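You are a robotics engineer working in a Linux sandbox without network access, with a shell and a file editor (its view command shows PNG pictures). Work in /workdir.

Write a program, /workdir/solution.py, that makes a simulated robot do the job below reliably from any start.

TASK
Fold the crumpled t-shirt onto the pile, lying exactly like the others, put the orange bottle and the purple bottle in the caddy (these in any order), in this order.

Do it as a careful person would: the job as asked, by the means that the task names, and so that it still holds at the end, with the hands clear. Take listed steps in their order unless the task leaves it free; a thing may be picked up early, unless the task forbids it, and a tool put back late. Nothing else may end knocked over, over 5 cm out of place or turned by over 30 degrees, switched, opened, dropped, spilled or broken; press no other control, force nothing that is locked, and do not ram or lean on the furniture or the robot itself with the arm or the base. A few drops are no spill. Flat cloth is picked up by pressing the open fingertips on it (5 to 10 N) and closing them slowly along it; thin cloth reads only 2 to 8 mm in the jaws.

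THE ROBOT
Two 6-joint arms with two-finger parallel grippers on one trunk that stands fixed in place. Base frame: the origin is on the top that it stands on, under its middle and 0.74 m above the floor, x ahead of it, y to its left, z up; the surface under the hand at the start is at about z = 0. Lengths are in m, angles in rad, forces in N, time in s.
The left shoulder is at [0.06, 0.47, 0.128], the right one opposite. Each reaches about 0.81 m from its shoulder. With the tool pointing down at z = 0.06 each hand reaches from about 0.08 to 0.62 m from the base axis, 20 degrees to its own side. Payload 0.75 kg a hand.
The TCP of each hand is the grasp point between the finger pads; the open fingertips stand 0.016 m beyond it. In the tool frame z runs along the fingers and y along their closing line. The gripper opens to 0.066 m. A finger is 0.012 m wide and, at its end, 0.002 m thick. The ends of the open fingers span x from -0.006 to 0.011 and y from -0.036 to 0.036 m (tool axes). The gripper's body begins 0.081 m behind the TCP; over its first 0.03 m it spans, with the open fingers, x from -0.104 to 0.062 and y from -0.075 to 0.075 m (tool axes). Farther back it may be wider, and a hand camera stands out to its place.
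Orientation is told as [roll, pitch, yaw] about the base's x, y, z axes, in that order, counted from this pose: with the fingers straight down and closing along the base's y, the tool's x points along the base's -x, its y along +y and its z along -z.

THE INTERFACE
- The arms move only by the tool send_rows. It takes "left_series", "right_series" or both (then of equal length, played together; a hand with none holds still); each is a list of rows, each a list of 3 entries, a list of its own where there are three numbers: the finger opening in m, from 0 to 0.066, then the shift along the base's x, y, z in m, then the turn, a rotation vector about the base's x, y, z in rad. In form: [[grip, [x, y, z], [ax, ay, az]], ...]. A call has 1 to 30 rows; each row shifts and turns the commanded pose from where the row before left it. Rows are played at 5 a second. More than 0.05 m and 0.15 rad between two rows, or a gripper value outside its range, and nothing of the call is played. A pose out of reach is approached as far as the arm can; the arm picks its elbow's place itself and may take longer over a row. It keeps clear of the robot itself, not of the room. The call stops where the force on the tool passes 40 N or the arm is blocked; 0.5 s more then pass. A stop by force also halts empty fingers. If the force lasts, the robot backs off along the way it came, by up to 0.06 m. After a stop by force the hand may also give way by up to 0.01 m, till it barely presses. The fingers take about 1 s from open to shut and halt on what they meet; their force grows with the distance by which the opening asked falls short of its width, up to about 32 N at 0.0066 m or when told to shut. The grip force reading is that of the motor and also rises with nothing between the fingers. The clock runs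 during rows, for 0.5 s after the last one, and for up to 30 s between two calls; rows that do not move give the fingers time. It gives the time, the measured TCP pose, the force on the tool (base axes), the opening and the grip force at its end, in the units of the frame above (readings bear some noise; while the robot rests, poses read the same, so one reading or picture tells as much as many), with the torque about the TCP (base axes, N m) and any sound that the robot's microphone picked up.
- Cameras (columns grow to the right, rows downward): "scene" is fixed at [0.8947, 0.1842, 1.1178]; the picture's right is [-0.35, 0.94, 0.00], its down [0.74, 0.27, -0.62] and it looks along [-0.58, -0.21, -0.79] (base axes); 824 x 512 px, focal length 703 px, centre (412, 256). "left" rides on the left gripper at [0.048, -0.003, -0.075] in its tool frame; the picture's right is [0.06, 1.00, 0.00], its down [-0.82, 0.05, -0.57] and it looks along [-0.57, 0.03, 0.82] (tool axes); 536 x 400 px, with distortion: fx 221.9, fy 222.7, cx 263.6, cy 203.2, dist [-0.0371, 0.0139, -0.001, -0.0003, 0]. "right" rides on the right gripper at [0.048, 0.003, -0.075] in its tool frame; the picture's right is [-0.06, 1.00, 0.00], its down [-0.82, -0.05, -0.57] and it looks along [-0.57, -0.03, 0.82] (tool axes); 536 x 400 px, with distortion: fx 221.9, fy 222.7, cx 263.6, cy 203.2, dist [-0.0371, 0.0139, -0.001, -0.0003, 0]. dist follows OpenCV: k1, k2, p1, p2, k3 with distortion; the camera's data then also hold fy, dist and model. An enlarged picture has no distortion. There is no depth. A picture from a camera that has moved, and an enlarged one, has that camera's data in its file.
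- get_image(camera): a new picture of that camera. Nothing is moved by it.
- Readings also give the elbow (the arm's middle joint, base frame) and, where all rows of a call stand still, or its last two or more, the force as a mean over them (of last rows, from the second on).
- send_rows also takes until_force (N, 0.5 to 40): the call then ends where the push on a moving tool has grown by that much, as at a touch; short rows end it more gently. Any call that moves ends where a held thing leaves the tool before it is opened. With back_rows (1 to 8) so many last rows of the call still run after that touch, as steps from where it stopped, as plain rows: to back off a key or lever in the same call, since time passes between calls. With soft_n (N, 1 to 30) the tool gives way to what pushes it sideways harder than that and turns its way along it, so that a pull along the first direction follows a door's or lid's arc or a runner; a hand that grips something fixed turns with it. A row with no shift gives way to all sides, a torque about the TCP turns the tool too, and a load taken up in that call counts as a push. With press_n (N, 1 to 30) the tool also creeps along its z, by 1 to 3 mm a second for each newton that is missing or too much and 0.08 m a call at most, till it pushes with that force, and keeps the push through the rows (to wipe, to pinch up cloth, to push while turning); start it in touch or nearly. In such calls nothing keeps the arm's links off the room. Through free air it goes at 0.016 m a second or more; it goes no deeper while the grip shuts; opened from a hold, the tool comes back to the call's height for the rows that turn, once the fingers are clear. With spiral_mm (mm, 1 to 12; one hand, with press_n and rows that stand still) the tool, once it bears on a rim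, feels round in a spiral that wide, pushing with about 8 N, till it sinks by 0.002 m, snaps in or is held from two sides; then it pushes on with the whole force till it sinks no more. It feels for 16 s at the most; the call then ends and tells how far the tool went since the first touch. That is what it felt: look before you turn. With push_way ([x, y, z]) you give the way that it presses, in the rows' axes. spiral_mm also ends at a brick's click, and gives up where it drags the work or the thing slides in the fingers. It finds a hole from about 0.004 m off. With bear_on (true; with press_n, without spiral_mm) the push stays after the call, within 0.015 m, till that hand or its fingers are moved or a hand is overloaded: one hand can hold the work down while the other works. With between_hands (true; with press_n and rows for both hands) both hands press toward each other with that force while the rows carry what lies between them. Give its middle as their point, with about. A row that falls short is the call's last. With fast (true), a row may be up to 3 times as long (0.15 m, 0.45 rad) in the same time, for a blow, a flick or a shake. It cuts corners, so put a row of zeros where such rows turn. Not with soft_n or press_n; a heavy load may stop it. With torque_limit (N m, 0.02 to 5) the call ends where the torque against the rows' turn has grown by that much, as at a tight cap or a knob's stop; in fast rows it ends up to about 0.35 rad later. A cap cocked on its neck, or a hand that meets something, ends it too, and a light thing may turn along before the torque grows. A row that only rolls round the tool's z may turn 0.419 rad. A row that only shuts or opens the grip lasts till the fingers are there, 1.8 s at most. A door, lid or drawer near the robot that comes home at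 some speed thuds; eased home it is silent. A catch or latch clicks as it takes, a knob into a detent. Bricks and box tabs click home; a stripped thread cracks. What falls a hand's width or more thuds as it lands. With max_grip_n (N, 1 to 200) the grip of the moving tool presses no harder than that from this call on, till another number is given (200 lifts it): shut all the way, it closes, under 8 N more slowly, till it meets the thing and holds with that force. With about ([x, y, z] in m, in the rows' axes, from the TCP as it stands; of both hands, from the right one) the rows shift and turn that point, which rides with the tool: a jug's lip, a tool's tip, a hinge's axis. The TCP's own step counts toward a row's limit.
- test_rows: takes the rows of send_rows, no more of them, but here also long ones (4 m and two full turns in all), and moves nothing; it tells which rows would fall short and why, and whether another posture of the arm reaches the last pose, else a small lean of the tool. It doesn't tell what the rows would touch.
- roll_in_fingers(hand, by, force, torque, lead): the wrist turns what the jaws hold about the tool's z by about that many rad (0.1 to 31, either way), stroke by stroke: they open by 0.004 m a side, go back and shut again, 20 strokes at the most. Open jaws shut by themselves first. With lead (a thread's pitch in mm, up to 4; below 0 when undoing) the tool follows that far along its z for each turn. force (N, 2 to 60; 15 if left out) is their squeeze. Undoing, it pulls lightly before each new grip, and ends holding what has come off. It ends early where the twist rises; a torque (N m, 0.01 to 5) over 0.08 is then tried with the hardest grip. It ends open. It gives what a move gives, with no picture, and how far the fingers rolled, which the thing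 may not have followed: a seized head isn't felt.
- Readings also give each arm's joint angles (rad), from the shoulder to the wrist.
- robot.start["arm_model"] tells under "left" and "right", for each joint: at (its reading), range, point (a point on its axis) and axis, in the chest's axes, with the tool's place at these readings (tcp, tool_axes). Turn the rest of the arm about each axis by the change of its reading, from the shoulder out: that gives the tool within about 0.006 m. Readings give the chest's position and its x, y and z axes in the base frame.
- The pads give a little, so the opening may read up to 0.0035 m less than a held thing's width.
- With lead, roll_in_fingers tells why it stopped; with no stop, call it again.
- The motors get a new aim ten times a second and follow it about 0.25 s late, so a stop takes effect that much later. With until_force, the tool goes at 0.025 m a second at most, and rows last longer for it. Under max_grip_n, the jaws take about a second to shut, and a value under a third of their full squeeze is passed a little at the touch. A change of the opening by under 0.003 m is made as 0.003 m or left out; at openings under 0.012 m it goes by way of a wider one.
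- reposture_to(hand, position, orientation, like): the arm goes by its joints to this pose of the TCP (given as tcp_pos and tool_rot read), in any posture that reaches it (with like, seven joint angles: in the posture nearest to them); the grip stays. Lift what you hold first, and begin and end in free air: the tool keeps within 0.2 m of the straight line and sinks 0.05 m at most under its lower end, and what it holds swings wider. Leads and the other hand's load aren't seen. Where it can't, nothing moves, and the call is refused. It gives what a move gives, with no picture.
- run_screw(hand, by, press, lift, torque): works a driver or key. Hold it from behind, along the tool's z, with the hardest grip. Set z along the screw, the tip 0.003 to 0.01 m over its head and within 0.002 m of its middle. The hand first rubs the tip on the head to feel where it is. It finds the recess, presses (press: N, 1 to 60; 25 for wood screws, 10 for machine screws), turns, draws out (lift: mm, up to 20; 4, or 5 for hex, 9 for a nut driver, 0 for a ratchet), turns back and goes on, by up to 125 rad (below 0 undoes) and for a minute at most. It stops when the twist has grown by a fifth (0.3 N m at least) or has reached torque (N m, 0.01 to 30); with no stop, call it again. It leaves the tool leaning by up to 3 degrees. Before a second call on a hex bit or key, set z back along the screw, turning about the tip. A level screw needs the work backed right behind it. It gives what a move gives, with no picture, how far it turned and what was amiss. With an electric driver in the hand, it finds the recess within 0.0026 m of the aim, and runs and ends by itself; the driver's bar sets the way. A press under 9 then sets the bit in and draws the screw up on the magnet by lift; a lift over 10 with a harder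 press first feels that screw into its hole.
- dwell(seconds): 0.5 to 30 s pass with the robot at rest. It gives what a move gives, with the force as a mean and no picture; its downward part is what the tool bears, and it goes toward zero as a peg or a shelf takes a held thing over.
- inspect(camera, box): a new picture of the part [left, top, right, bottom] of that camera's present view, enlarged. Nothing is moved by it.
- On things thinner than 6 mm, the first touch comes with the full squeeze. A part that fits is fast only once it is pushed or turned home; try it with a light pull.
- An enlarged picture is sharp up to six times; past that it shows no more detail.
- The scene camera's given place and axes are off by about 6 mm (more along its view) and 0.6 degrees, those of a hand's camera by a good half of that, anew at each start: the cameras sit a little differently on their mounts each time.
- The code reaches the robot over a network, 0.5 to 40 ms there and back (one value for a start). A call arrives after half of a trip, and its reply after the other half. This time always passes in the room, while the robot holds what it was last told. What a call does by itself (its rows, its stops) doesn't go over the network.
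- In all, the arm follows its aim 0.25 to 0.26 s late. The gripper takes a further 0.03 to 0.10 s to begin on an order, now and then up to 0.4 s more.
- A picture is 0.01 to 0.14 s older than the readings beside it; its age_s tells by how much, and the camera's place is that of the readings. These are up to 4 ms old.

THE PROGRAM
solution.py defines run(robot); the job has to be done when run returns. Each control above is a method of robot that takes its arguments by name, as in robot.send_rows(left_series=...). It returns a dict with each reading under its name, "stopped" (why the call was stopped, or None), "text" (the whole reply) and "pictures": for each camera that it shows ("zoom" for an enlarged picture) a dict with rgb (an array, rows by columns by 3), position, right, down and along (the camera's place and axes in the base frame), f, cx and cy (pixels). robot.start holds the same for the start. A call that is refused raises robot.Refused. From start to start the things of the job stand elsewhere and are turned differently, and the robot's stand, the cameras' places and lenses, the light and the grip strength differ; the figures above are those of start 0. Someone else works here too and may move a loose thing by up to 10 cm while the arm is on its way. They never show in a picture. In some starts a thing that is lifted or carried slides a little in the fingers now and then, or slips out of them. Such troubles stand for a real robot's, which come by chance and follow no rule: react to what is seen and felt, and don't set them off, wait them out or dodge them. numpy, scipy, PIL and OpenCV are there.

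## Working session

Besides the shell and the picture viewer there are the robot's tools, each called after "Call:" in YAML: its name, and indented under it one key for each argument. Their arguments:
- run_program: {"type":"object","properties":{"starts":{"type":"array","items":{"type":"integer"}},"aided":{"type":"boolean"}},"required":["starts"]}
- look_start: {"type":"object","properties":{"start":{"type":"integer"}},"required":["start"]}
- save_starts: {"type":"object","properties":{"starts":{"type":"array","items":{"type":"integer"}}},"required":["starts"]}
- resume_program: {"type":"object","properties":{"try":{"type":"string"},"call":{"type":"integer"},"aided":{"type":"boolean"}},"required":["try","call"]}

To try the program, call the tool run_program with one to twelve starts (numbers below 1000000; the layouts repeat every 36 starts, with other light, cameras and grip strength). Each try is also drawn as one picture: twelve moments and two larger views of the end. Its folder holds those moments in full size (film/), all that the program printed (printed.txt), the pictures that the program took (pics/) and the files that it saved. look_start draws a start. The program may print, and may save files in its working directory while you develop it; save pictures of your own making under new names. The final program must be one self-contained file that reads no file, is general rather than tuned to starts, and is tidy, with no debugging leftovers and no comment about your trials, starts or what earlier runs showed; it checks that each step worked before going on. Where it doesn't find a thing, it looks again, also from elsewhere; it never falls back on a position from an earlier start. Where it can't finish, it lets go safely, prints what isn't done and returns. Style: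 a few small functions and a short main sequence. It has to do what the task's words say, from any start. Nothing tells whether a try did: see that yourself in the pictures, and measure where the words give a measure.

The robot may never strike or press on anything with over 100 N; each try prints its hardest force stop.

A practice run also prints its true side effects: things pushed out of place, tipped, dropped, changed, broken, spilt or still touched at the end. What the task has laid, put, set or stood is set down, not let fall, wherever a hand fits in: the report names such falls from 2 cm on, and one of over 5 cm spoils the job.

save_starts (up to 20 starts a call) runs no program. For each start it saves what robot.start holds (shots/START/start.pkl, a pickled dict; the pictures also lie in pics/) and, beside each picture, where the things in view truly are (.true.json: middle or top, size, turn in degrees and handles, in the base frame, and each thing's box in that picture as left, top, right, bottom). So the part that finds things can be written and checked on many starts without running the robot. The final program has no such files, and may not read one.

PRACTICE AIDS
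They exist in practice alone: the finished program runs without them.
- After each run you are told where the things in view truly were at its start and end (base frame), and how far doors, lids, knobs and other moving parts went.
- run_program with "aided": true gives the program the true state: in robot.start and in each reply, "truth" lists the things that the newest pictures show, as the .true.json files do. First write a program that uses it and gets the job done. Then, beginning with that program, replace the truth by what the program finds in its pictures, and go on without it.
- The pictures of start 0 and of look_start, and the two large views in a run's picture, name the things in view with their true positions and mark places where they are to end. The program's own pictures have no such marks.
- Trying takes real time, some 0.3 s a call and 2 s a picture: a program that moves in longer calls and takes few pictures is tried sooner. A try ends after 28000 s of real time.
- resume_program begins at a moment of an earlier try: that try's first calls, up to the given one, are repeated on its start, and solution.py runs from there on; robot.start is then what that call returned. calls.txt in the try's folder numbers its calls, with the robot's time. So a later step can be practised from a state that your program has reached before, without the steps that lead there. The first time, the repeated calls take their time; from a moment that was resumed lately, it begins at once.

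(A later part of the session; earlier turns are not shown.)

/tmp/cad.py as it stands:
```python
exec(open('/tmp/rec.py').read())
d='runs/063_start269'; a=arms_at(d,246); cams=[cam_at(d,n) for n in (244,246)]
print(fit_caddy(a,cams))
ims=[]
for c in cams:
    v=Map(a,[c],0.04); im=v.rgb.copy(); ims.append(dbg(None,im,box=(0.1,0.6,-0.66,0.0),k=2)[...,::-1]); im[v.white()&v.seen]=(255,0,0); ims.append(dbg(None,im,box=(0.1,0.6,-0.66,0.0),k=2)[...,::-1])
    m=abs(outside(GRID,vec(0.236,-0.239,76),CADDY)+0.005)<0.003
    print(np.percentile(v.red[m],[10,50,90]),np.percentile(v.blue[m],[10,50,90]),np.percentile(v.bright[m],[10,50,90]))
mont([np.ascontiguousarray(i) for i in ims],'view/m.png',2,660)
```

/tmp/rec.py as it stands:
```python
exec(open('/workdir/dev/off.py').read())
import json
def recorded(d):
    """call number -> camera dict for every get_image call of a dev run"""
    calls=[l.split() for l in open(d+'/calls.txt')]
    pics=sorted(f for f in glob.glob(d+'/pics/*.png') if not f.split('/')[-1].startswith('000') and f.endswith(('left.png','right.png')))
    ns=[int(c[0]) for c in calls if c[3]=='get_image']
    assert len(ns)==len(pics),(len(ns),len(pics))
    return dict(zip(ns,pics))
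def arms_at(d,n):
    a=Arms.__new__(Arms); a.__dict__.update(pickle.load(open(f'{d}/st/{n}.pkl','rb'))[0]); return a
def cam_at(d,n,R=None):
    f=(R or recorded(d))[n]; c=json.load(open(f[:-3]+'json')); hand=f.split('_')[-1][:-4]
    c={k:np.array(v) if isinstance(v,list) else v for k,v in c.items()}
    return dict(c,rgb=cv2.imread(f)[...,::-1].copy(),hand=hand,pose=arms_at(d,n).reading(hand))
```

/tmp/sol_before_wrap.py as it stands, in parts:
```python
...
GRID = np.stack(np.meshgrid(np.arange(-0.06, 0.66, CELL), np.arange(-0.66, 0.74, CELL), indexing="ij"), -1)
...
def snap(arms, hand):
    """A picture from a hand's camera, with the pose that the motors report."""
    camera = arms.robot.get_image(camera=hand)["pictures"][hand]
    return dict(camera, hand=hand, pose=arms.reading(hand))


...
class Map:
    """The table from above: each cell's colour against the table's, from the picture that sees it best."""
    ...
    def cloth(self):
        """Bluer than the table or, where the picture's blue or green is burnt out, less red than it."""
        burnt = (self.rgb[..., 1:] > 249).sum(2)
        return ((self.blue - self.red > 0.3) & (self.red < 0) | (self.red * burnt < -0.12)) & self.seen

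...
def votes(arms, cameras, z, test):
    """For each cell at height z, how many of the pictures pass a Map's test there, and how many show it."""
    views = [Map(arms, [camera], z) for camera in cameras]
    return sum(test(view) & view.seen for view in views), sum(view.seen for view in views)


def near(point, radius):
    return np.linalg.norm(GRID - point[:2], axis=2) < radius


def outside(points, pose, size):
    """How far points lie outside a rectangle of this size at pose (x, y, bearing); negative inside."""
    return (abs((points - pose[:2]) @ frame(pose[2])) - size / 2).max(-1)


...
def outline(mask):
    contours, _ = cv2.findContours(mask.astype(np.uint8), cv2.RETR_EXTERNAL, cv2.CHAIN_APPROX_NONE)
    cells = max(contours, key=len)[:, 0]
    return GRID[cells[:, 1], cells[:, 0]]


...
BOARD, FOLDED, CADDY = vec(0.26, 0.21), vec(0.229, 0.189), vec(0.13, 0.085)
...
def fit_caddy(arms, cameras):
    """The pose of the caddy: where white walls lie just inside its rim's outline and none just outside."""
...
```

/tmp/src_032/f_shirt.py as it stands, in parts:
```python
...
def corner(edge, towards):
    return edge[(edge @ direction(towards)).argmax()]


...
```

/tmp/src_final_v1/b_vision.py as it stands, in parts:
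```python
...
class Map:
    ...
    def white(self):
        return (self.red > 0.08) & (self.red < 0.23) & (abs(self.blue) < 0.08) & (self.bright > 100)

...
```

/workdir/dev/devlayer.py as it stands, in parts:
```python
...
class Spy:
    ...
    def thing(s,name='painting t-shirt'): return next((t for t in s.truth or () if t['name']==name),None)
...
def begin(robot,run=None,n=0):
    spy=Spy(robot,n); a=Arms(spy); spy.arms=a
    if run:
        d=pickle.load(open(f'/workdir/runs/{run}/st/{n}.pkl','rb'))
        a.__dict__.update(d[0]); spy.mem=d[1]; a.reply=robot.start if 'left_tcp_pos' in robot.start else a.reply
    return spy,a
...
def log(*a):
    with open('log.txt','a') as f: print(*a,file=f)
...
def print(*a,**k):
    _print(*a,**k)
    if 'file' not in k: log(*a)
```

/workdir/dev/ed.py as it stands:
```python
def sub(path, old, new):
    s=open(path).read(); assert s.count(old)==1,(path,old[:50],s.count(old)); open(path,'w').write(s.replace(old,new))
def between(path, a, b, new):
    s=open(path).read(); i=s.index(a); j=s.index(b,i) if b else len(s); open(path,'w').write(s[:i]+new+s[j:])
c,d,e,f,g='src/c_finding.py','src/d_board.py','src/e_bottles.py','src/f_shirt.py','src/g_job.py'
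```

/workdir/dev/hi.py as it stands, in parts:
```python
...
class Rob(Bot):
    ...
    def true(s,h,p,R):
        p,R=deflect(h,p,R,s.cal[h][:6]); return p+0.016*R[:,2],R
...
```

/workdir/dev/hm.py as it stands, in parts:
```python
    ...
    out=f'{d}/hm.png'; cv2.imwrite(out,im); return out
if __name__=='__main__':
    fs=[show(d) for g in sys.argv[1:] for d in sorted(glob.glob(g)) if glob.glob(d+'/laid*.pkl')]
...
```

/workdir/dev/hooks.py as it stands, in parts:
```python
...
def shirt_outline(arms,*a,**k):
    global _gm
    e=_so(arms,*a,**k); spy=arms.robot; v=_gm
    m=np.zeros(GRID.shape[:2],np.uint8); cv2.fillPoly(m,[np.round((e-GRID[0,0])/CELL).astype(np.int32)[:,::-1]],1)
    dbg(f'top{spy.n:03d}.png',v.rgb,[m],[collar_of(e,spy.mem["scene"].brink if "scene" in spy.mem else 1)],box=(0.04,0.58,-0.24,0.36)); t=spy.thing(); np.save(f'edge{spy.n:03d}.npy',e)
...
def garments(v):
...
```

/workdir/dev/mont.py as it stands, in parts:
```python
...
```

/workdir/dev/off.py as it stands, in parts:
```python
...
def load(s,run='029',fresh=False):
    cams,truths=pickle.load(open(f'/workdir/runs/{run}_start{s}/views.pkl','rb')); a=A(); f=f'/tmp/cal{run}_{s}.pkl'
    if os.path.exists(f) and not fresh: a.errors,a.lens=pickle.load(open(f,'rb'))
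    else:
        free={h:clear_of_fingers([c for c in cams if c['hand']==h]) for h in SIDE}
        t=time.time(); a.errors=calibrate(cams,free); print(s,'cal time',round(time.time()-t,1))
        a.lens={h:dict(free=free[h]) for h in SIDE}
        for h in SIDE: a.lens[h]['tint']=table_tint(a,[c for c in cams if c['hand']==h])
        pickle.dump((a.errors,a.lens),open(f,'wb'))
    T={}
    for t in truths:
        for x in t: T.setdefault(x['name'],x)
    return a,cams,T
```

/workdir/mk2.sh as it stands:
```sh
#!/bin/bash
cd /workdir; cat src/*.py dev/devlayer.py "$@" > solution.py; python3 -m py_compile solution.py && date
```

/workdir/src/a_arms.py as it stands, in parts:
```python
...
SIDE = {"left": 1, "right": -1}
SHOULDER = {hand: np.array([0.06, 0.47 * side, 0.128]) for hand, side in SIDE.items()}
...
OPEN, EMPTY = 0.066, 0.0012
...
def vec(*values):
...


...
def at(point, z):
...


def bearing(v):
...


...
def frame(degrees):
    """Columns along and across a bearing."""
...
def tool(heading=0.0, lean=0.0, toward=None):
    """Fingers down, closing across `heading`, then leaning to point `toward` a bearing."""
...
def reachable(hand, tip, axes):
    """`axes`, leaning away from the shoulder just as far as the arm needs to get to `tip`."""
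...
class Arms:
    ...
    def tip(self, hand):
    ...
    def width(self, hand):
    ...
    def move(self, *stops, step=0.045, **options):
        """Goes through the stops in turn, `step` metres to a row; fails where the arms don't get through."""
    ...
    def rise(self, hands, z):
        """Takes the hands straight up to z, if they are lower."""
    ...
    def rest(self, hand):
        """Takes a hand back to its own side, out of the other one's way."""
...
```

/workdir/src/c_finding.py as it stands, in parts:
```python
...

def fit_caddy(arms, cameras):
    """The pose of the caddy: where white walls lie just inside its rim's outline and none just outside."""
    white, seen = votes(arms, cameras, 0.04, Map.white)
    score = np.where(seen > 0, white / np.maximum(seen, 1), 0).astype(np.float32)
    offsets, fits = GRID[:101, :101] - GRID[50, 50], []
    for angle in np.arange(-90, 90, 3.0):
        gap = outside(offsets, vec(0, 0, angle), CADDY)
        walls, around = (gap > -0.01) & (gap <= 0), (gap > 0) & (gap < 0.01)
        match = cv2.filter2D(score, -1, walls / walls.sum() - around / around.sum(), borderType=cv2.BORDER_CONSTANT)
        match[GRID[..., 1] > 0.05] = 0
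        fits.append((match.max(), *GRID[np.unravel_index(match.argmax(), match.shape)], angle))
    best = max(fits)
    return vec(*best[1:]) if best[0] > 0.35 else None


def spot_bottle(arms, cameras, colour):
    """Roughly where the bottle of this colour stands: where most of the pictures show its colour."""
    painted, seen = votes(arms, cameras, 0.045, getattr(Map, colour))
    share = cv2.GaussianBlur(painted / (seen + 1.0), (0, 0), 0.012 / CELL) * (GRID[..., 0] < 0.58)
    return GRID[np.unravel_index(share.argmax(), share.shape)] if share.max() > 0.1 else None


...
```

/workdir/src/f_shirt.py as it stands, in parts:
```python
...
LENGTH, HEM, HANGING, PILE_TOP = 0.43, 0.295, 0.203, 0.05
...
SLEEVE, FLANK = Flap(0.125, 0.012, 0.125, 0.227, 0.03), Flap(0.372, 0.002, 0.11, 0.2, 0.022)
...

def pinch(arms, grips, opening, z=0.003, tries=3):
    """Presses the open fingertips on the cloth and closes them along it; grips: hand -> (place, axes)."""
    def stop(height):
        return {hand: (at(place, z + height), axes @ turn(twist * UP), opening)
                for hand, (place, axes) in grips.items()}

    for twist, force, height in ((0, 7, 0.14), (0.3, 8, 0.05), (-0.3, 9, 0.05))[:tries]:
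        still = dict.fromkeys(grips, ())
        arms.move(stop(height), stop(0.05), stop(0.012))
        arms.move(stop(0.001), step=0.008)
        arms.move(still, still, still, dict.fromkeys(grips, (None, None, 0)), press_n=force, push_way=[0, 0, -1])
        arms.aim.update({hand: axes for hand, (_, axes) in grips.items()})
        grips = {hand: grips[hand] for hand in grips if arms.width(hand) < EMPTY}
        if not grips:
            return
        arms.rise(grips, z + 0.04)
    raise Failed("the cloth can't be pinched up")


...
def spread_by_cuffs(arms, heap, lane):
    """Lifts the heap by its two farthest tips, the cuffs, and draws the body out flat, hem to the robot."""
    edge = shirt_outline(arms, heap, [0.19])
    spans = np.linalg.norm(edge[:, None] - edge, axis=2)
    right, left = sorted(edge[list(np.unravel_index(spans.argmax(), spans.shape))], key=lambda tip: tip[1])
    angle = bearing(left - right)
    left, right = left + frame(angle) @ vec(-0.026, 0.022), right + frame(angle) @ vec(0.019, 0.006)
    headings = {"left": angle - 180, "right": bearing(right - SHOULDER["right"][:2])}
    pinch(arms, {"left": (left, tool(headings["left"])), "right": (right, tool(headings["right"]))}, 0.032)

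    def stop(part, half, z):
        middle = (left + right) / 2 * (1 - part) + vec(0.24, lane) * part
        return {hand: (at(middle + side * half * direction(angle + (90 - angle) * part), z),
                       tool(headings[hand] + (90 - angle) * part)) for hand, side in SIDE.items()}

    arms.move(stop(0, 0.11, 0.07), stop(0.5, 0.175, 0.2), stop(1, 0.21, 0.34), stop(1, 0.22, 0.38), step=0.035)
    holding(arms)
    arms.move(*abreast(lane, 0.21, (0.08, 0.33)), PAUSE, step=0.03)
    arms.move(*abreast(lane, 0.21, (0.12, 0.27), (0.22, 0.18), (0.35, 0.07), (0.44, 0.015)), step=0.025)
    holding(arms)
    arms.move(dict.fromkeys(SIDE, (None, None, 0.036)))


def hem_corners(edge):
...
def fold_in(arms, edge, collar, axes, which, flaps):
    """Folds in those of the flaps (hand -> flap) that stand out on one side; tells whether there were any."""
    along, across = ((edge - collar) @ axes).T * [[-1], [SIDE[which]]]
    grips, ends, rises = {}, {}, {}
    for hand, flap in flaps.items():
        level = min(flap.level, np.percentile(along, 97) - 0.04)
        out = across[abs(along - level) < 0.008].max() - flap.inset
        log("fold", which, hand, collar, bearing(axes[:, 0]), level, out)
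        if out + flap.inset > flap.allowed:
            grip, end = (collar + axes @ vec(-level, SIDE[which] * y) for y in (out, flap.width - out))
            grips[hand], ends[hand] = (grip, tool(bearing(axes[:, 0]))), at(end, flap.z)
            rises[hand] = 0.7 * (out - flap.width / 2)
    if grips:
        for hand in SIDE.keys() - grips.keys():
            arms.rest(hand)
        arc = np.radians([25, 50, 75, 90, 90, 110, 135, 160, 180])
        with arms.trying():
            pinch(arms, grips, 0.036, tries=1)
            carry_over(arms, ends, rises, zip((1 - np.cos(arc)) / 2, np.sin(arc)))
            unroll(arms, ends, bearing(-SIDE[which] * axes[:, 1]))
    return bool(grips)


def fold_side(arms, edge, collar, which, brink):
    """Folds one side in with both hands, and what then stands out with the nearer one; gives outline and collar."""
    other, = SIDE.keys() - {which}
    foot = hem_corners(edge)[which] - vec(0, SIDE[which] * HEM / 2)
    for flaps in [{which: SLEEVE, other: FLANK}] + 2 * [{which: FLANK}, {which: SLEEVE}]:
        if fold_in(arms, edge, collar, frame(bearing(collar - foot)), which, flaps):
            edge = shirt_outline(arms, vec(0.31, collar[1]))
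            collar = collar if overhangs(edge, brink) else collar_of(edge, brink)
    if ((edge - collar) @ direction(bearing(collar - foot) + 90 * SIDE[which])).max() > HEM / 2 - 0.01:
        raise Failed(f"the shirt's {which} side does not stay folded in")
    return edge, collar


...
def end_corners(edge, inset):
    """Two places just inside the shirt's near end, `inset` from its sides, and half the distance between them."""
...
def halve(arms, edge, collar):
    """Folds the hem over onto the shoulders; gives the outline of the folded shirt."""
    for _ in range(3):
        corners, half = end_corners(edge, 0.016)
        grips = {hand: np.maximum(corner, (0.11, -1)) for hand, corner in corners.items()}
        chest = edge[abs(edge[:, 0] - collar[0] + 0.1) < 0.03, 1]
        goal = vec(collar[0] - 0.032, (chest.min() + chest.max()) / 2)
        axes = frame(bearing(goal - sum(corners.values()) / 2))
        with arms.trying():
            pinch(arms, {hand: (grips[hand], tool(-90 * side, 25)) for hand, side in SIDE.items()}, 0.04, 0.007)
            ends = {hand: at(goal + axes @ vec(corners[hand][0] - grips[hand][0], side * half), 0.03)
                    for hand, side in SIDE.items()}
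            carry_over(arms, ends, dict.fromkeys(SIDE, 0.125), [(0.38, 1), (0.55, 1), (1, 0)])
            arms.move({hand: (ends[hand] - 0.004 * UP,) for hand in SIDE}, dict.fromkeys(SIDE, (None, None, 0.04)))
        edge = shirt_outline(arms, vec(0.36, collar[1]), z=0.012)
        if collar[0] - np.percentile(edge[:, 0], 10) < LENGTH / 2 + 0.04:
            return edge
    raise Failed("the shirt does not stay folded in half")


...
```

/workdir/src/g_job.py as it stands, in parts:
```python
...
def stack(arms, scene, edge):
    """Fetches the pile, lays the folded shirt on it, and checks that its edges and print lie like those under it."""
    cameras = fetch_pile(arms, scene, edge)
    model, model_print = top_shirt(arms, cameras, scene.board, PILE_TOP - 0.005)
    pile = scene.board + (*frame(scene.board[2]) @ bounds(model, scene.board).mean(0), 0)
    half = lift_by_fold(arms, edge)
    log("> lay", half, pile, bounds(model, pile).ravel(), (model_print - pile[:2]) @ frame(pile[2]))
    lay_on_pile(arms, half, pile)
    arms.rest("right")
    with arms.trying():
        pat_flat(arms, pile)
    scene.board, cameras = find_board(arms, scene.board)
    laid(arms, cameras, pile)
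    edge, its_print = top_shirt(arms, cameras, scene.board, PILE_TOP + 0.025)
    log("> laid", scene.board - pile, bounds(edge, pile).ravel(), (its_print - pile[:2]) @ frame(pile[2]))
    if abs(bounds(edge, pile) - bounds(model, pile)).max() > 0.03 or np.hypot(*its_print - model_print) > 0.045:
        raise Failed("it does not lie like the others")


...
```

```bash
cd /workdir && grep -n 'aims\b.*=' dev/e*.py | cut -c1-220; cat > /tmp/edit1.py <<'EOF'
exec(open('dev/ed.py').read())
sub(f,'''def pinch(arms, grips, opening, z=0.003, tries=3):
    """Presses the open fingertips on the cloth and closes them along it; grips: hand -> (place, axes)."""''',
'''def pinch(arms, grips, opening, z=0.003, tries=3, tug=0.0):
    """Presses the open fingertips on the cloth, closes them along it and tries the hold by lifting it by `tug`.

    grips: hand -> (place, axes)."""''')
sub(f,'''        grips = {hand: grips[hand] for hand in grips if arms.width(hand) < EMPTY}
''','''        arms.rise(grips, z + tug)
        grips = {hand: grips[hand] for hand in grips if arms.width(hand) < EMPTY}
''')
sub(f,'''    headings = {"left": angle - 180, "right": bearing(right - SHOULDER["right"][:2])}
    pinch(arms, {"left": (left, tool(headings["left"])), "right": (right, tool(headings["right"]))}, 0.032)
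''','''    outward = bearing(right - SHOULDER["right"][:2])
    headings = {"left": angle - 180, "right": np.clip(angle - 60, outward, outward + 18)}
    pinch(arms, {"left": (left, tool(headings["left"])), "right": (right, tool(headings["right"]))}, 0.032, tug=0.055)
''')
sub(f,'''    """Folds in those of the flaps (hand -> flap) that stand out on one side; tells whether there were any."""
''','''    """Folds in those of the flaps (hand -> flap) that stand out on one side; tells whether there were any.

    A hand that must lean to get there closes along the edge, so that both its fingertips bear on the cloth."""
''')
sub(f,'''            grips[hand], ends[hand] = (grip, tool(bearing(axes[:, 0]))), at(end, flap.z)
''','''            leans = np.hypot(*grip - SHOULDER[hand][:2]) > 0.605
            grips[hand], ends[hand] = (grip, tool(bearing(axes[:, 0]) - 90 * SIDE[hand] * leans)), at(end, flap.z)
''')
sub(f,'''2 * [{which: FLANK}, {which: SLEEVE}]''','''2 * [{which: FLANK._replace(width=0.22)}, {which: SLEEVE}]''')
sub(g,'PILE_TOP + 0.025','PILE_TOP + 0.032')
EOF
python3 /tmp/edit1.py; cat > dev/e50.py <<'EOF'
def run(robot):
    spy,arms=begin(robot,'063_start269',98); sc=spy.mem['scene']
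    edge=np.load('/workdir/runs/063_start269/edge098.npy')
    edge,collar=fold_side(arms,edge,vec(0.515,-0.002),"left",sc.brink)
    halve(arms,edge,collar)
EOF
ls runs/063_start269/edge*; ./mk2.sh dev/hooks.py dev/e50.py
```

```text
dev/e44.py:5:    grips, ends, rises, aims = {}, {}, {}, {}
dev/e44.py:10:        aims[hand] = tool(bearing(axes[:, 0]))
dev/e44.py:12:        aims[far] = tool(90, 20)
dev/e45.py:10:    aims = {near: tool(bearing(axes[:, 0])), far: tool(outward, 10)}
dev/e45.py:15:                        aims[hand] if hand == near else tool(outward, 25 + 8 * angle)) for hand in SIDE}
dev/e46.py:10:    aims = {near: tool(bearing(axes[:, 0])), far: tool(bearing(axes[:, 0])) if near == "right" else tool(outward, 15)}
dev/e47.py:10:    aims = {near: tool(bearing(axes[:, 0])), far: tool(bearing(axes[:, 0]))}
runs/063_start269/edge046.npy
runs/063_start269/edge060.npy
runs/063_start269/edge074.npy
runs/063_start269/edge088.npy
runs/063_start269/edge098.npy
runs/063_start269/edge112.npy
runs/063_start269/edge127.npy
runs/063_start269/edge141.npy
runs/063_start269/edge153.npy
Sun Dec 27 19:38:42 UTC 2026
```

Call:
resume_program:
  try: "063_start269"
  call: 98
  aided: true

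```text
start 269: the program ran to its end; ended at 175 s after 25 calls; force stops 0; side effects: none; picture: runs/064_start269/film.png
truly, at the start (base frame, m): painting t-shirt middle [0.232, 0.045, 0.032], its own corners (two of the hem, then the upper outer ends) [[0.308, 0.021, 0.001], [0.237, 0.04, 0.001], [0.221, 0.156, 0.001], [0.257, -0.046, 0.001]], the middle of its top edge [0.161, 0.096, 0.005], 21% lying open; orange bottle middle [0.369, -0.221, 0.044], turned 26.0 degrees; paint caddy top [0.236, -0.239, 0.004], turned 76.0 degrees; purple bottle middle [0.33, -0.324, 0.044], turned -83.0 degrees; folded t-shirt middle [0.335, 0.479, 0.039], turned 108.0 degrees; folded t-shirt middle [0.328, 0.472, 0.018], turned 106.0 degrees; shirt board middle [0.333, 0.475, 0.004], turned 107.0 degrees; caddy middle [0.236, -0.239, 0.02], turned 76.0 degrees
truly, at the end (base frame, m): painting t-shirt middle [0.396, 0.002, 0.015], its own corners (two of the hem, then the upper outer ends) [[0.428, -0.018, 0.045], [0.455, 0.079, 0.032], [0.44, 0.01, 0.018], [0.461, -0.051, 0.009]], the middle of its top edge [0.505, 0.02, 0.002], 27% lying open; orange bottle middle [0.434, -0.32, 0.044], turned 47.0 degrees; paint caddy top [0.236, -0.239, 0.004], turned 76.0 degrees; purple bottle middle [0.33, -0.324, 0.044], turned -83.0 degrees; caddy middle [0.236, -0.239, 0.02], turned 76.0 degrees; folded t-shirt middle [0.335, 0.479, 0.039], turned 108.0 degrees; folded t-shirt middle [0.328, 0.472, 0.018], turned 106.0 degrees; shirt board middle [0.333, 0.475, 0.004], turned 107.0 degrees
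```

```bash
cd /workdir; cat runs/064_start269/log.txt | cut -c1-200 | head -24; ls runs/064_start269 runs/064_start269/film; python3 dev/mont.py 3 530 runs/064_start269/top*.png runs/063_start269/top141.png runs/063_start274/top1[01]*.png runs/063_start262/top1[01]*.png
```

```text
fold left left [ 0.515 -0.002] -0.06616137880704061 0.125 0.2078647494888531
fold left right [ 0.515 -0.002] -0.06616137880704061 0.372 0.15157841954836807
[99] fold_in.pinch:861 t=134.2 w=8 | l [393 205  19] F[0 0 2] g0.0364 | r [142 151  11] F[  0 -11   0] g0.0354 
[100] fold_in.pinch:862 t=135.2 w=14 | l [390 205   5] F[1 0 2] g0.0364 | r [144 151   7] F[-1 -6  0] g0.0357 
[101] fold_in.pinch:863 t=141.3 w=54 | l [390 202   3] F[ 0 -2  8] g0.0058 | r [145 154   5] F[0 2 8] g0.0024 
[102] fold_in.carry_over:889 t=144.8 w=80 | l [388  26  22] F[-4  6  0] g0.0034 | r [142  43   8] F[1 9 2] g0.0024 
[103] fold_in.unroll:881 t=150.6 w=106 | l [390  15  30] F[-4  6  0] g0.0163 | r [143  45  17] F[ 0  5 -2] g0.0163 
[104] fold_in.unroll:882 t=152.5 w=115 | l [390 -31  43] F[-4  5  0] g0.0602 | r [143   0  36] F[ 1 11  0] g0.0598 
[105] fold_in.unroll:883 t=153.6 w=118 | l [391 -44 140] F[-5  6 -3] g0.0602 | r [142 -10 131] F[ 0  0 -3] g0.0598 
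[106] shirt_outline.look:426 t=157.0 w=121 | l [313 232 293] F[ 4 -3  2] g0.066 | r [ 313 -242  300] F[ 1  2 -1] g0.066 
[109] shirt_outline.look:426 t=158.2 w=124 | l [306 163 291] F[-3  3 -3] g0.066 | r [ 309 -164  294] F[-3 -4 -3] g0.066 
   truth [[0.077, -0.044, 0.013], [0.091, 0.051, 0.027], [0.423, 0.013, 0.032], [0.445, -0.055, 0.015]] neck [0.494, 0.016, 0.002] top 0.035 corners [[0.484, -0.091, 0.013], [0.49, 0.086, 0.012], [0.0
fold left left [0.508 0.014] 2.0837865943511793 0.372 0.05927635371834081
fold left left [0.508 0.014] 2.0837865943511793 0.125 0.07489085870830338
fold left left [0.508 0.014] 2.0837865943511793 0.372 0.05927635371834081
fold left left [0.508 0.014] 2.0837865943511793 0.125 0.07489085870830338
[112] halve.pinch:861 t=161.1 w=128 | l [112  41  27] F[0 0 2] g0.0401 | r [111 -89  26] F[0 1 1] g0.0405 
[113] halve.pinch:862 t=162.2 w=135 | l [109  38   8] F[0 2 7] g0.0401 | r [109 -86   8] F[-1  1  4] g0.0405 
[114] halve.pinch:863 t=164.7 w=151 | l [112  36   8] F[0 1 9] g0.0048 | r [112 -85   7] F[ 0 -1 10] g0.0041 
[115] halve.carry_over:889 t=169.1 w=177 | l [435  66  23] F[-4  2  2] g0.0048 | r [445 -66  21] F[-6 -3  0] g0.0037 
[116] run.halve:1048 t=170.4 w=186 | l [446  68  23] F[-4  4  0] g0.0394 | r [458 -65  25] F[-5 -4  1] g0.0398 
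[117] look.rise:187 t=171.6 w=193 | l [448  67 132] F[ 0 -1 -2] g0.0394 | r [461 -63 132] F[ 0  0 -2] g0.0398 
[118] shirt_outline.look:426 t=173.5 w=196 | l [364 248 301] F[ 0  0 -3] g0.066 | r [ 364 -221  302] F[ 1  1 -1] g0.066 
[121] shirt_outline.look:426 t=174.7 w=199 | l [358 179 297] F[-4  4 -4] g0.066 | r [ 357 -150  297] F[-4 -4 -5] g0.066 
runs/064_start269:
calls.txt
edge111.npy
edge123.npy
film
film.png
log.txt
pics
printed.txt
solution.py
st
top111.png
top123.png

runs/064_start269/film:
00_0s.png
01_13s.png
02_29s.png
03_47s.png
04_61s.png
05_76s.png
06_90s.png
07_102s.png
08_116s.png
09_141s.png
10_161s.png
11_175s.png
```

View /workdir/view/m.png

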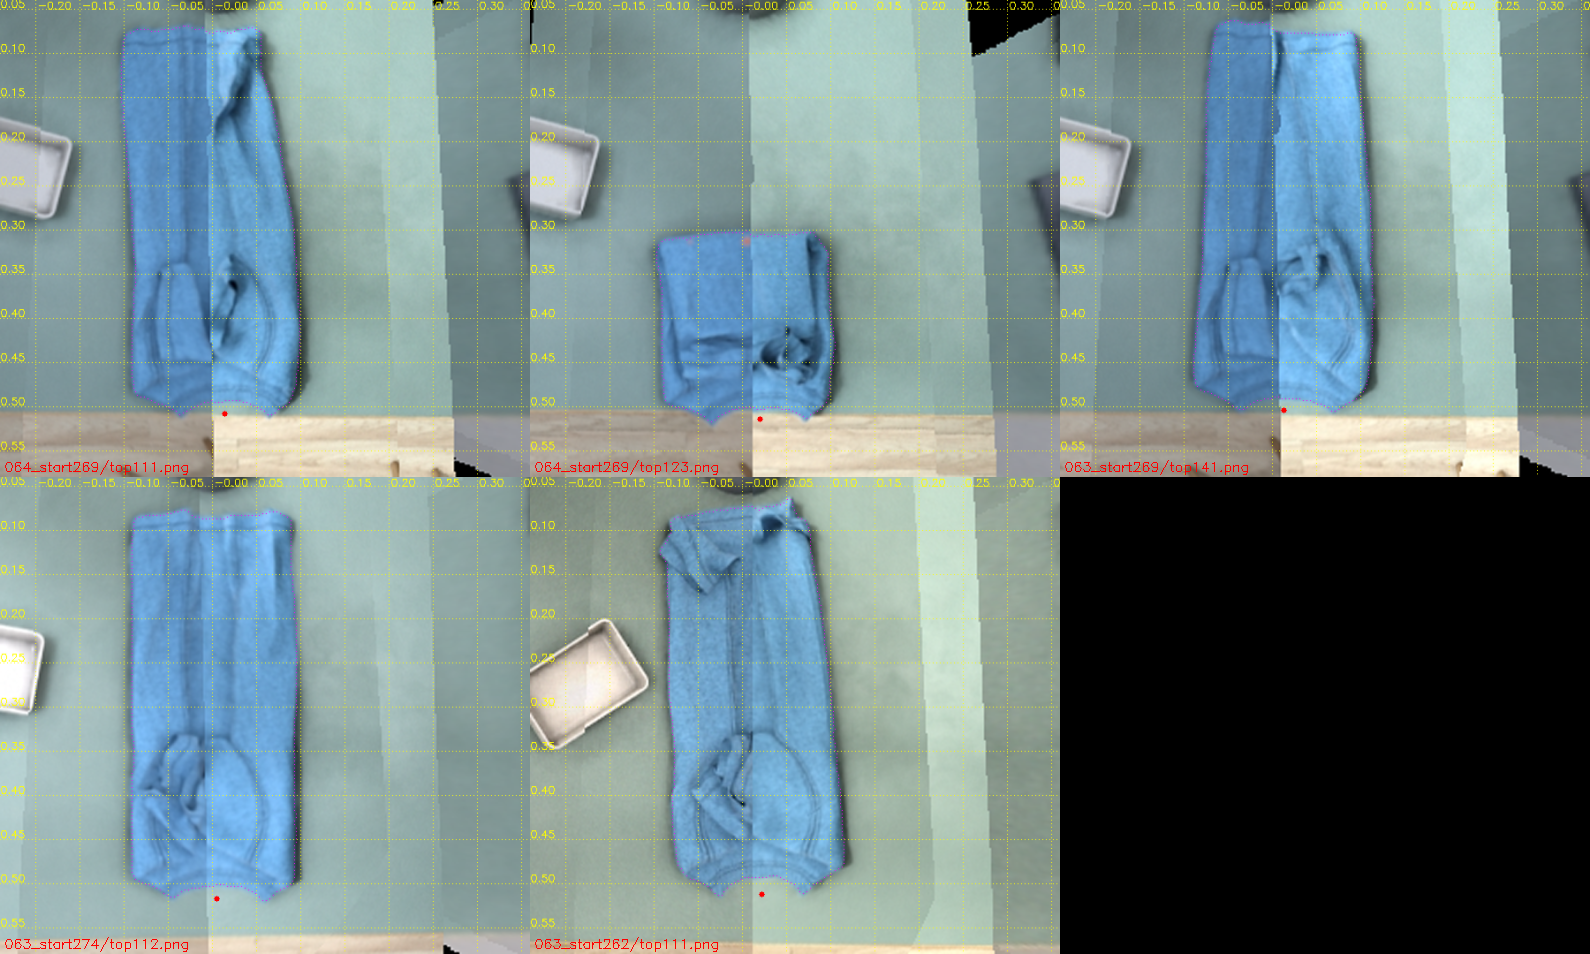

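```bash
cd /workdir && cat > /tmp/edit2.py <<'EOF'
exec(open('dev/ed.py').read())
sub(f,'''    """Folds in those of the flaps (hand -> flap) that stand out on one side; tells whether there were any.

    A hand that must lean to get there closes along the edge, so that both its fingertips bear on the cloth."""
''','''    """Folds in those of the flaps (hand -> flap) that stand out on one side; tells whether there were any."""
''')
sub(f,'''            leans = np.hypot(*grip - SHOULDER[hand][:2]) > 0.605
            grips[hand], ends[hand] = (grip, tool(bearing(axes[:, 0]) - 90 * SIDE[hand] * leans)), at(end, flap.z)
''','''            grips[hand], ends[hand] = (grip, tool(bearing(axes[:, 0]))), at(end, flap.z)
''')
EOF
python3 /tmp/edit2.py; cat > dev/e51.py <<'EOF'
def run(robot):
    spy,arms=begin(robot,'063_start269',98); sc=spy.mem['scene']
    edge=np.load('/workdir/runs/063_start269/edge098.npy')
    arms.rest("left")
    V=[('two',0.036,0.002,7),('small',0.02,0.008,7),('two',0.036,0.002,7),('small',0.02,0.008,10),('old',0.036,0.002,10),('two',0.036,0.002,9)]
    for (name,opening,inset,force),x in zip(V,(0.12,0.165,0.21,0.12,0.165,0.21)):
        if x==0.12 and name=='small': edge=shirt_outline(arms,vec(0.31,0.0),[0.2]); arms.rest("left")
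        y=edge[abs(edge[:,0]-x)<0.008,1].max()-inset
        stop=lambda h:{"right":(vec(x,y,0.003+h),tool(),opening)}; still={"right":()}
        arms.move(stop(0.08),stop(0.05),stop(0.012)); arms.move(stop(0.001),step=0.008)
        rows=[still]*3+([{"right":(None,None,0.018)},still,still,still] if name=='two' else [])+[{"right":(None,None,0)}]
        arms.move(*rows,press_n=force,push_way=[0,0,-1]); w=arms.width("right"); p=arms.tip("right")
        with suppress(Failed): arms.move({"right":(p+vec(0,-0.008,0.018),)})
        w2=arms.width("right")
        print(name,opening,inset,force,np.round((x,y),3),'lean',round(np.degrees(np.arccos(-reachable("right",vec(x,y,0.003),tool())[2,2]))),w,w2)
        arms.move({"right":(p+vec(0,0,0.008),)},{"right":(None,None,0.02)}); arms.rise(["right"],0.06)
EOF
./mk2.sh dev/hooks.py dev/e51.py
```

```text
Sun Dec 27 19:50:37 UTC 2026
```

Call:
resume_program:
  try: "063_start269"
  call: 98
  aided: true

```text
start 269: the program ran to its end; ended at 200 s after 42 calls; force stops 0; side effects: paint shirt is still touched; picture: runs/065_start269/film.png
truly, at the start (base frame, m): painting t-shirt middle [0.232, 0.045, 0.032], its own corners (two of the hem, then the upper outer ends) [[0.308, 0.021, 0.001], [0.237, 0.04, 0.001], [0.221, 0.156, 0.001], [0.257, -0.046, 0.001]], the middle of its top edge [0.161, 0.096, 0.005], 21% lying open; orange bottle middle [0.369, -0.221, 0.044], turned 26.0 degrees; paint caddy top [0.236, -0.239, 0.004], turned 76.0 degrees; purple bottle middle [0.33, -0.324, 0.044], turned -83.0 degrees; folded t-shirt middle [0.335, 0.479, 0.039], turned 108.0 degrees; folded t-shirt middle [0.328, 0.472, 0.018], turned 106.0 degrees; shirt board middle [0.333, 0.475, 0.004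], turned 107.0 degrees; caddy middle [0.236, -0.239, 0.02], turned 76.0 degrees
truly, at the end (base frame, m): painting t-shirt middle [0.288, 0.065, 0.005], its own corners (two of the hem, then the upper outer ends) [[0.058, 0.053, 0.013], [0.087, 0.235, 0.003], [0.436, 0.252, 0.013], [0.41, -0.047, 0.015]], the middle of its top edge [0.475, 0.009, 0.002], 75% lying open; orange bottle middle [0.434, -0.32, 0.044], turned 47.0 degrees; paint caddy top [0.236, -0.239, 0.004], turned 76.0 degrees; purple bottle middle [0.33, -0.324, 0.044], turned -83.0 degrees; folded t-shirt middle [0.335, 0.479, 0.039], turned 108.0 degrees; folded t-shirt middle [0.328, 0.472, 0.018], turned 106.0 degrees; shirt board middle [0.333, 0.475, 0.004], turned 107.0 degrees; caddy middle [0.236, -0.239, 0.02], turned 76.0 degrees
two 0.036 0.002 7 [0.12  0.148] lean 11 0.0027 0.0027
small 0.02 0.008 7 [0.165 0.146] lean 12 0.0 0.0
two 0.036 0.002 7 [0.21  0.154] lean 17 0.0 0.0
small 0.02 0.008 10 [0.12  0.182] lean 20 0.0 0.0
old 0.036 0.002 10 [0.165 0.186] lean 23 0.0 0.0
two 0.036 0.002 9 [0.21  0.184] lean 24 0.0 0.0
```

```bash
cd /workdir && cat > dev/e52.py <<'EOF'
def run(robot):
    spy,arms=begin(robot,'063_start269',98); sc=spy.mem['scene']
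    edge=np.load('/workdir/runs/063_start269/edge098.npy')
    arms.move({"left":(vec(0.2,0.33,0.24),tool(-90,13))})
    V=[(0.036,-0.006,0.145),(0.024,0.0,0.185),(0.036,-0.009,0.11),(0.036,-0.006,0.20),(0.024,0.0,0.15),(0.036,-0.003,0.11)]
    for k,(opening,inset,x) in enumerate(V):
        if k: 
            arms.move({"right":(vec(0.2,-0.05,0.26),tool(60,13),OPEN)})
            edge=outline(garments(Map(arms,[snap(arms,h) for h in SIDE]))[0])
        y=edge[abs(edge[:,0]-x)<0.008,1].max()-inset
        stop=lambda h:{"right":(vec(x,y,0.003+h),tool(),opening)}; still={"right":()}
        arms.move(stop(0.08),stop(0.05),stop(0.012)); arms.move(stop(0.001),step=0.008); q=arms.tip("right")
        arms.move(still,still,still,{"right":(None,None,0)},press_n=7,push_way=[0,0,-1]); w=arms.width("right"); p=arms.tip("right")
        with suppress(Failed): arms.move({"right":(p+vec(0,-0.008,0.018),)})
        w2=arms.width("right")
        print(opening,inset,np.round((x,y),3),'at',np.round(q[1],3),np.round(p[1],3),'hem',spy.thing()['own_corners'][1],'lean',round(np.degrees(np.arccos(-reachable("right",vec(x,y,0.003),tool())[2,2]))),w,w2)
        arms.move({"right":(p+vec(0,-0.004,0.008),)},{"right":(None,None,0.02)}); arms.rise(["right"],0.1)
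EOF
./mk2.sh dev/hooks.py dev/e52.py
```

```text
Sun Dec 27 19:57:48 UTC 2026
```

Call:
resume_program:
  try: "063_start269"
  call: 98
  aided: true

```text
start 269: the program ran to its end; ended at 201 s after 52 calls; force stops 0; side effects: none; picture: runs/066_start269/film.png
truly, at the start (base frame, m): painting t-shirt middle [0.232, 0.045, 0.032], its own corners (two of the hem, then the upper outer ends) [[0.308, 0.021, 0.001], [0.237, 0.04, 0.001], [0.221, 0.156, 0.001], [0.257, -0.046, 0.001]], the middle of its top edge [0.161, 0.096, 0.005], 21% lying open; orange bottle middle [0.369, -0.221, 0.044], turned 26.0 degrees; paint caddy top [0.236, -0.239, 0.004], turned 76.0 degrees; purple bottle middle [0.33, -0.324, 0.044], turned -83.0 degrees; folded t-shirt middle [0.335, 0.479, 0.039], turned 108.0 degrees; folded t-shirt middle [0.328, 0.472, 0.018], turned 106.0 degrees; shirt board middle [0.333, 0.475, 0.004], turned 107.0 degrees; caddy middle [0.236, -0.239, 0.02], turned 76.0 degrees
truly, at the end (base frame, m): painting t-shirt middle [0.274, 0.093, 0.005], its own corners (two of the hem, then the upper outer ends) [[0.043, 0.111, 0.015], [0.093, 0.289, 0.004], [0.445, 0.259, 0.012], [0.383, -0.033, 0.015]], the middle of its top edge [0.454, 0.016, 0.002], 76% lying open; orange bottle middle [0.434, -0.32, 0.044], turned 47.0 degrees; paint caddy top [0.236, -0.239, 0.004], turned 76.0 degrees; purple bottle middle [0.33, -0.324, 0.044], turned -83.0 degrees; folded t-shirt middle [0.335, 0.479, 0.039], turned 108.0 degrees; folded t-shirt middle [0.328, 0.472, 0.018], turned 106.0 degrees; shirt board middle [0.333, 0.475, 0.004], turned 107.0 degrees
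0.036 -0.006 [0.145 0.158] at 0.161 0.159 hem [0.08, 0.158, 0.002] lean 15 0.0 0.0
0.024 0.0 [0.185 0.164] at 0.167 0.172 hem [0.082, 0.186, 0.002] lean 18 0.0 0.0
0.036 -0.009 [0.11  0.195] at 0.198 0.202 hem [0.093, 0.198, 0.015] lean 24 0.002 0.002
0.036 -0.006 [0.2  0.21] at 0.214 0.214 hem [0.089, 0.243, 0.004] lean 32 0.0 0.0
0.024 0.0 [0.15  0.232] at 0.236 0.239 hem [0.093, 0.265, 0.004] lean 35 0.0 0.0
0.036 -0.003 [0.11  0.271] at 0.275 0.277 hem [0.092, 0.281, 0.007] lean 47 0.0 0.0
```

```bash
cd /workdir && cat > /tmp/edit3.py <<'EOF'
exec(open('dev/ed.py').read())
sub(f,'''    foot = hem_corners(edge)[which] - vec(0, SIDE[which] * HEM / 2)
    for flaps in [{which: SLEEVE, other: FLANK}] + 2 * [{which: FLANK._replace(width=0.22)}, {which: SLEEVE}]:
        if fold_in(arms, edge, collar, frame(bearing(collar - foot)), which, flaps):
''','''    corners = []
    for flaps in [{which: SLEEVE, other: FLANK}] + 2 * [{which: FLANK._replace(width=0.215)}, {which: SLEEVE}]:
        corners.append(hem_corners(edge)[which])
        foot = max(corners, key=lambda corner: SIDE[which] * corner[1]) - vec(0, SIDE[which] * HEM / 2)
        if fold_in(arms, edge, collar, frame(bearing(collar - foot)), which, flaps):
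''')
sub(f,'''    for _ in range(3):
        corners, half = end_corners(edge, 0.016)
        grips = {hand: np.maximum(corner, (0.11, -1)) for hand, corner in corners.items()}
''','''    for nearest in (0.11, 0.135, 0.16):
        corners, half = end_corners(edge, 0.016)
        grips = {hand: np.maximum(corner, (nearest, -1)) for hand, corner in corners.items()}
''')
EOF
python3 /tmp/edit3.py; cat > /tmp/cad2.py <<'EOF'
exec(open('/tmp/rec.py').read())
import re
from multiprocessing import Pool
def fit(arms,cameras,bright,table_w):
    W=lambda v:(v.red>0.08)&(v.red<0.23)&(abs(v.blue)<0.08)&(v.bright>bright)
    white,seen=votes(arms,cameras,0.04,W); table,_=votes(arms,cameras,0.04,Map.table)
    score=(white/np.maximum(seen,1)).astype(np.float32); tab=(table/np.maximum(seen,1)).astype(np.float32)
    offsets,fits,far=GRID[:101,:101]-GRID[50,50],[],0
    M=[]
    for angle in np.arange(-90,90,3.0):
        gap=outside(offsets,vec(0,0,angle),CADDY)
        walls,around=(gap>-0.01)&(gap<=0),(gap>0)&(gap<0.01)
        match=cv2.filter2D(score,-1,walls/walls.sum()-around/around.sum(),borderType=cv2.BORDER_CONSTANT)
        if table_w: match*=cv2.filter2D(tab,-1,around/around.sum(),borderType=cv2.BORDER_CONSTANT)>table_w
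        match[GRID[...,1]>0.05]=0; M.append(match)
        fits.append((match.max(),*GRID[np.unravel_index(match.argmax(),match.shape)],angle))
    return max(fits),np.max(M,0)
def job(d):
    calls=[l.split() for l in open(d+'/calls.txt')]
    pics=sorted(f for f in glob.glob(d+'/pics/*.png') if not f.split('/')[-1].startswith('000') and f.endswith(('left.png','right.png')))
    R=dict(zip([int(c[0]) for c in calls if c[3]=='get_image'],pics))
    cams0,tr=pickle.load(open(d+'/views.pkl','rb')); T=[x for t in tr for x in t if x['name']=='caddy'][0]
    ns=[int(l[1:l.index(']')])+1 for l in open(d+'/log.txt') if 'find_caddy.look' in l]
    sets=[cams0]+[[cam_at(d,n,R) for n in ns[k:k+2]] for k in (0,4,6) if k+1<len(ns)]
    a=arms_at(d,ns[0]); out=[]
    for i,cams in enumerate(sets):
        row=[]
        for b,t in ((100,0),(70,0),(70,0.5),(100,0.5)):
            best,M=fit(a,cams,b,t); c=np.array(T['centre'][:2])
            row.append((M[near(c,0.03)].max(),M[~near(c,0.12)].max(),np.hypot(*(best[1:3]-c))*1000,abs((best[3]-T['yaw']+90)%180-90)))
        out.append((d,i,np.array(row)))
    return out
if __name__=='__main__':
    res=sum(Pool(4).map(job,sorted(glob.glob('runs/052_start*')+glob.glob('runs/053_start*')+glob.glob('runs/063_start*'))),[])
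    for kind in (0,1):
        A_=np.array([r for d,i,r in res if (i>0)==kind]); print('survey' if not kind else 'close',len(A_))
        for k in range(4): print('  true min/p10',A_[:,k,0].min().round(2),np.percentile(A_[:,k,0],10).round(2),'false max',A_[:,k,1].max().round(2),'margin',(A_[:,k,0]-A_[:,k,1]).min().round(2),'err',np.percentile(A_[:,k,2],[50,95,100]).round(1),'ang',np.percentile(A_[:,k,3],[50,95,100]).round(1))
EOF
nproc; time python3 /tmp/cad2.py
```

```text
2
survey 30
  true min/p10 0.61 0.65 false max 0.52 margin 0.14 err [3.8 6.9 8.1] ang [1. 2. 3.]
  true min/p10 0.61 0.66 false max 0.5 margin 0.15 err [3.8 6.9 8.1] ang [1. 2. 3.]
  true min/p10 0.61 0.66 false max 0.28 margin 0.34 err [3.8 6.9 8.1] ang [1. 2. 3.]
  true min/p10 0.61 0.65 false max 0.27 margin 0.34 err [3.8 6.9 8.1] ang [1. 2. 3.]
close 90
  true min/p10 0.46 0.64 false max 0.54 margin -0.05 err [  4.5   8.5 382.5] ang [ 1.   1.5 17. ]
  true min/p10 0.62 0.73 false max 0.59 margin 0.12 err [ 4.5  8.5 10.4] ang [1.  1.5 2. ]
  true min/p10 0.62 0.73 false max 0.34 margin 0.34 err [ 4.5  8.5 10.4] ang [1.  1.5 2. ]
  true min/p10 0.46 0.64 false max 0.37 margin 0.23 err [4.5 8.5 9.4] ang [1. 1. 2.]
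real	5m46.200s
user	10m57.832s
sys	0m10.816s
```

```bash
cd /workdir && cat > /tmp/edit4.py <<'EOF'
exec(open('dev/ed.py').read())
between(c,'def fit_caddy','def spot_bottle','''def fit_caddy(arms, cameras):
    """The pose of the caddy: where white walls lie just inside its rim's outline and the table just outside."""
    def mean(counts, weights):
        return cv2.filter2D((counts / np.maximum(seen, 1)).astype(np.float32), -1, weights,
                            borderType=cv2.BORDER_CONSTANT)

    (white, seen), (table, _) = (votes(arms, cameras, 0.04, test) for test in (Map.white, Map.table))
    offsets, fits = GRID[:101, :101] - GRID[50, 50], []
    for angle in np.arange(-90, 90, 3.0):
        gap = outside(offsets, vec(0, 0, angle), CADDY)
        walls, around = (part / part.sum() for part in ((gap > -0.01) & (gap <= 0), (gap > 0) & (gap < 0.01)))
        match = mean(white, walls - around) * (mean(table, around) > 0.5) * (GRID[..., 1] < 0.05)
        fits.append((match.max(), *GRID[np.unravel_index(match.argmax(), match.shape)], angle))
    best = max(fits)
    return vec(*best[1:]) if best[0] > 0.38 else None


''')
sub('src/b_vision.py','(abs(self.blue) < 0.08) & (self.bright > 100)','(abs(self.blue) < 0.08) & (self.bright > 70)')
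EOF
python3 /tmp/edit4.py; sed -i 's/^ims=\[\]/raise SystemExit\nims=[]/' /tmp/cad.py; python3 /tmp/cad.py; python3 - <<'EOF'
import glob,json,numpy as np,pickle,os
# cuff angle per layout
for s in range(36):
    f=glob.glob(f'/workdir/shots/{s}/**/*scene.true.json',recursive=True)
    if not f: continue
    t=json.load(open(f[0])); t=t if isinstance(t,list) else t.get('things',t)
    sh=[x for x in t if x['name']=='painting t-shirt'][0]; l,r=np.array(sh['own_corners'])[2:,:2]
    ang=np.degrees(np.arctan2(*(l-r)[::-1])); b=np.degrees(np.arctan2(r[1]+0.47,r[0]-0.06))
    print(s,round(ang),'rel',round(b-ang),'dist',round(np.hypot(r[1]+0.47,r[0]-0.06),2),end=' | ')
EOF
./mk2.sh dev/hooks.py dev/full.py
```

```text
[ 0.232 -0.238 75.   ]
0 106 rel -44 dist 0.55 | 1 131 rel -73 dist 0.53 | 2 123 rel -60 dist 0.58 | 3 124 rel -71 dist 0.59 | 4 127 rel -72 dist 0.5 | 5 141 rel -88 dist 0.63 | 6 118 rel -50 dist 0.62 | 7 117 rel -50 dist 0.61 | 8 104 rel -46 dist 0.62 | 9 138 rel -86 dist 0.62 | 10 145 rel -87 dist 0.7 | 11 110 rel -46 dist 0.59 | 12 96 rel -27 dist 0.59 | 13 117 rel -48 dist 0.59 | 14 145 rel -81 dist 0.55 | 15 113 rel -58 dist 0.57 | 16 113 rel -56 dist 0.59 | 17 100 rel -35 dist 0.47 | 18 127 rel -63 dist 0.61 | 19 109 rel -40 dist 0.63 | 20 121 rel -72 dist 0.48 | 21 109 rel -44 dist 0.63 | 22 106 rel -48 dist 0.6 | 23 106 rel -50 dist 0.57 | 24 117 rel -54 dist 0.57 | 25 142 rel -68 dist 0.57 | 26 137 rel -72 dist 0.59 | 27 120 rel -65 dist 0.63 | 28 106 rel -43 dist 0.48 | 29 139 rel -71 dist 0.67 | 30 106 rel -42 dist 0.63 | 31 99 rel -33 dist 0.64 | 32 126 rel -72 dist 0.64 | 33 96 rel -29 dist 0.58 | 34 127 rel -65 dist 0.61 | 35 96 rel -33 dist 0.51 | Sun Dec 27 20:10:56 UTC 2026
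```

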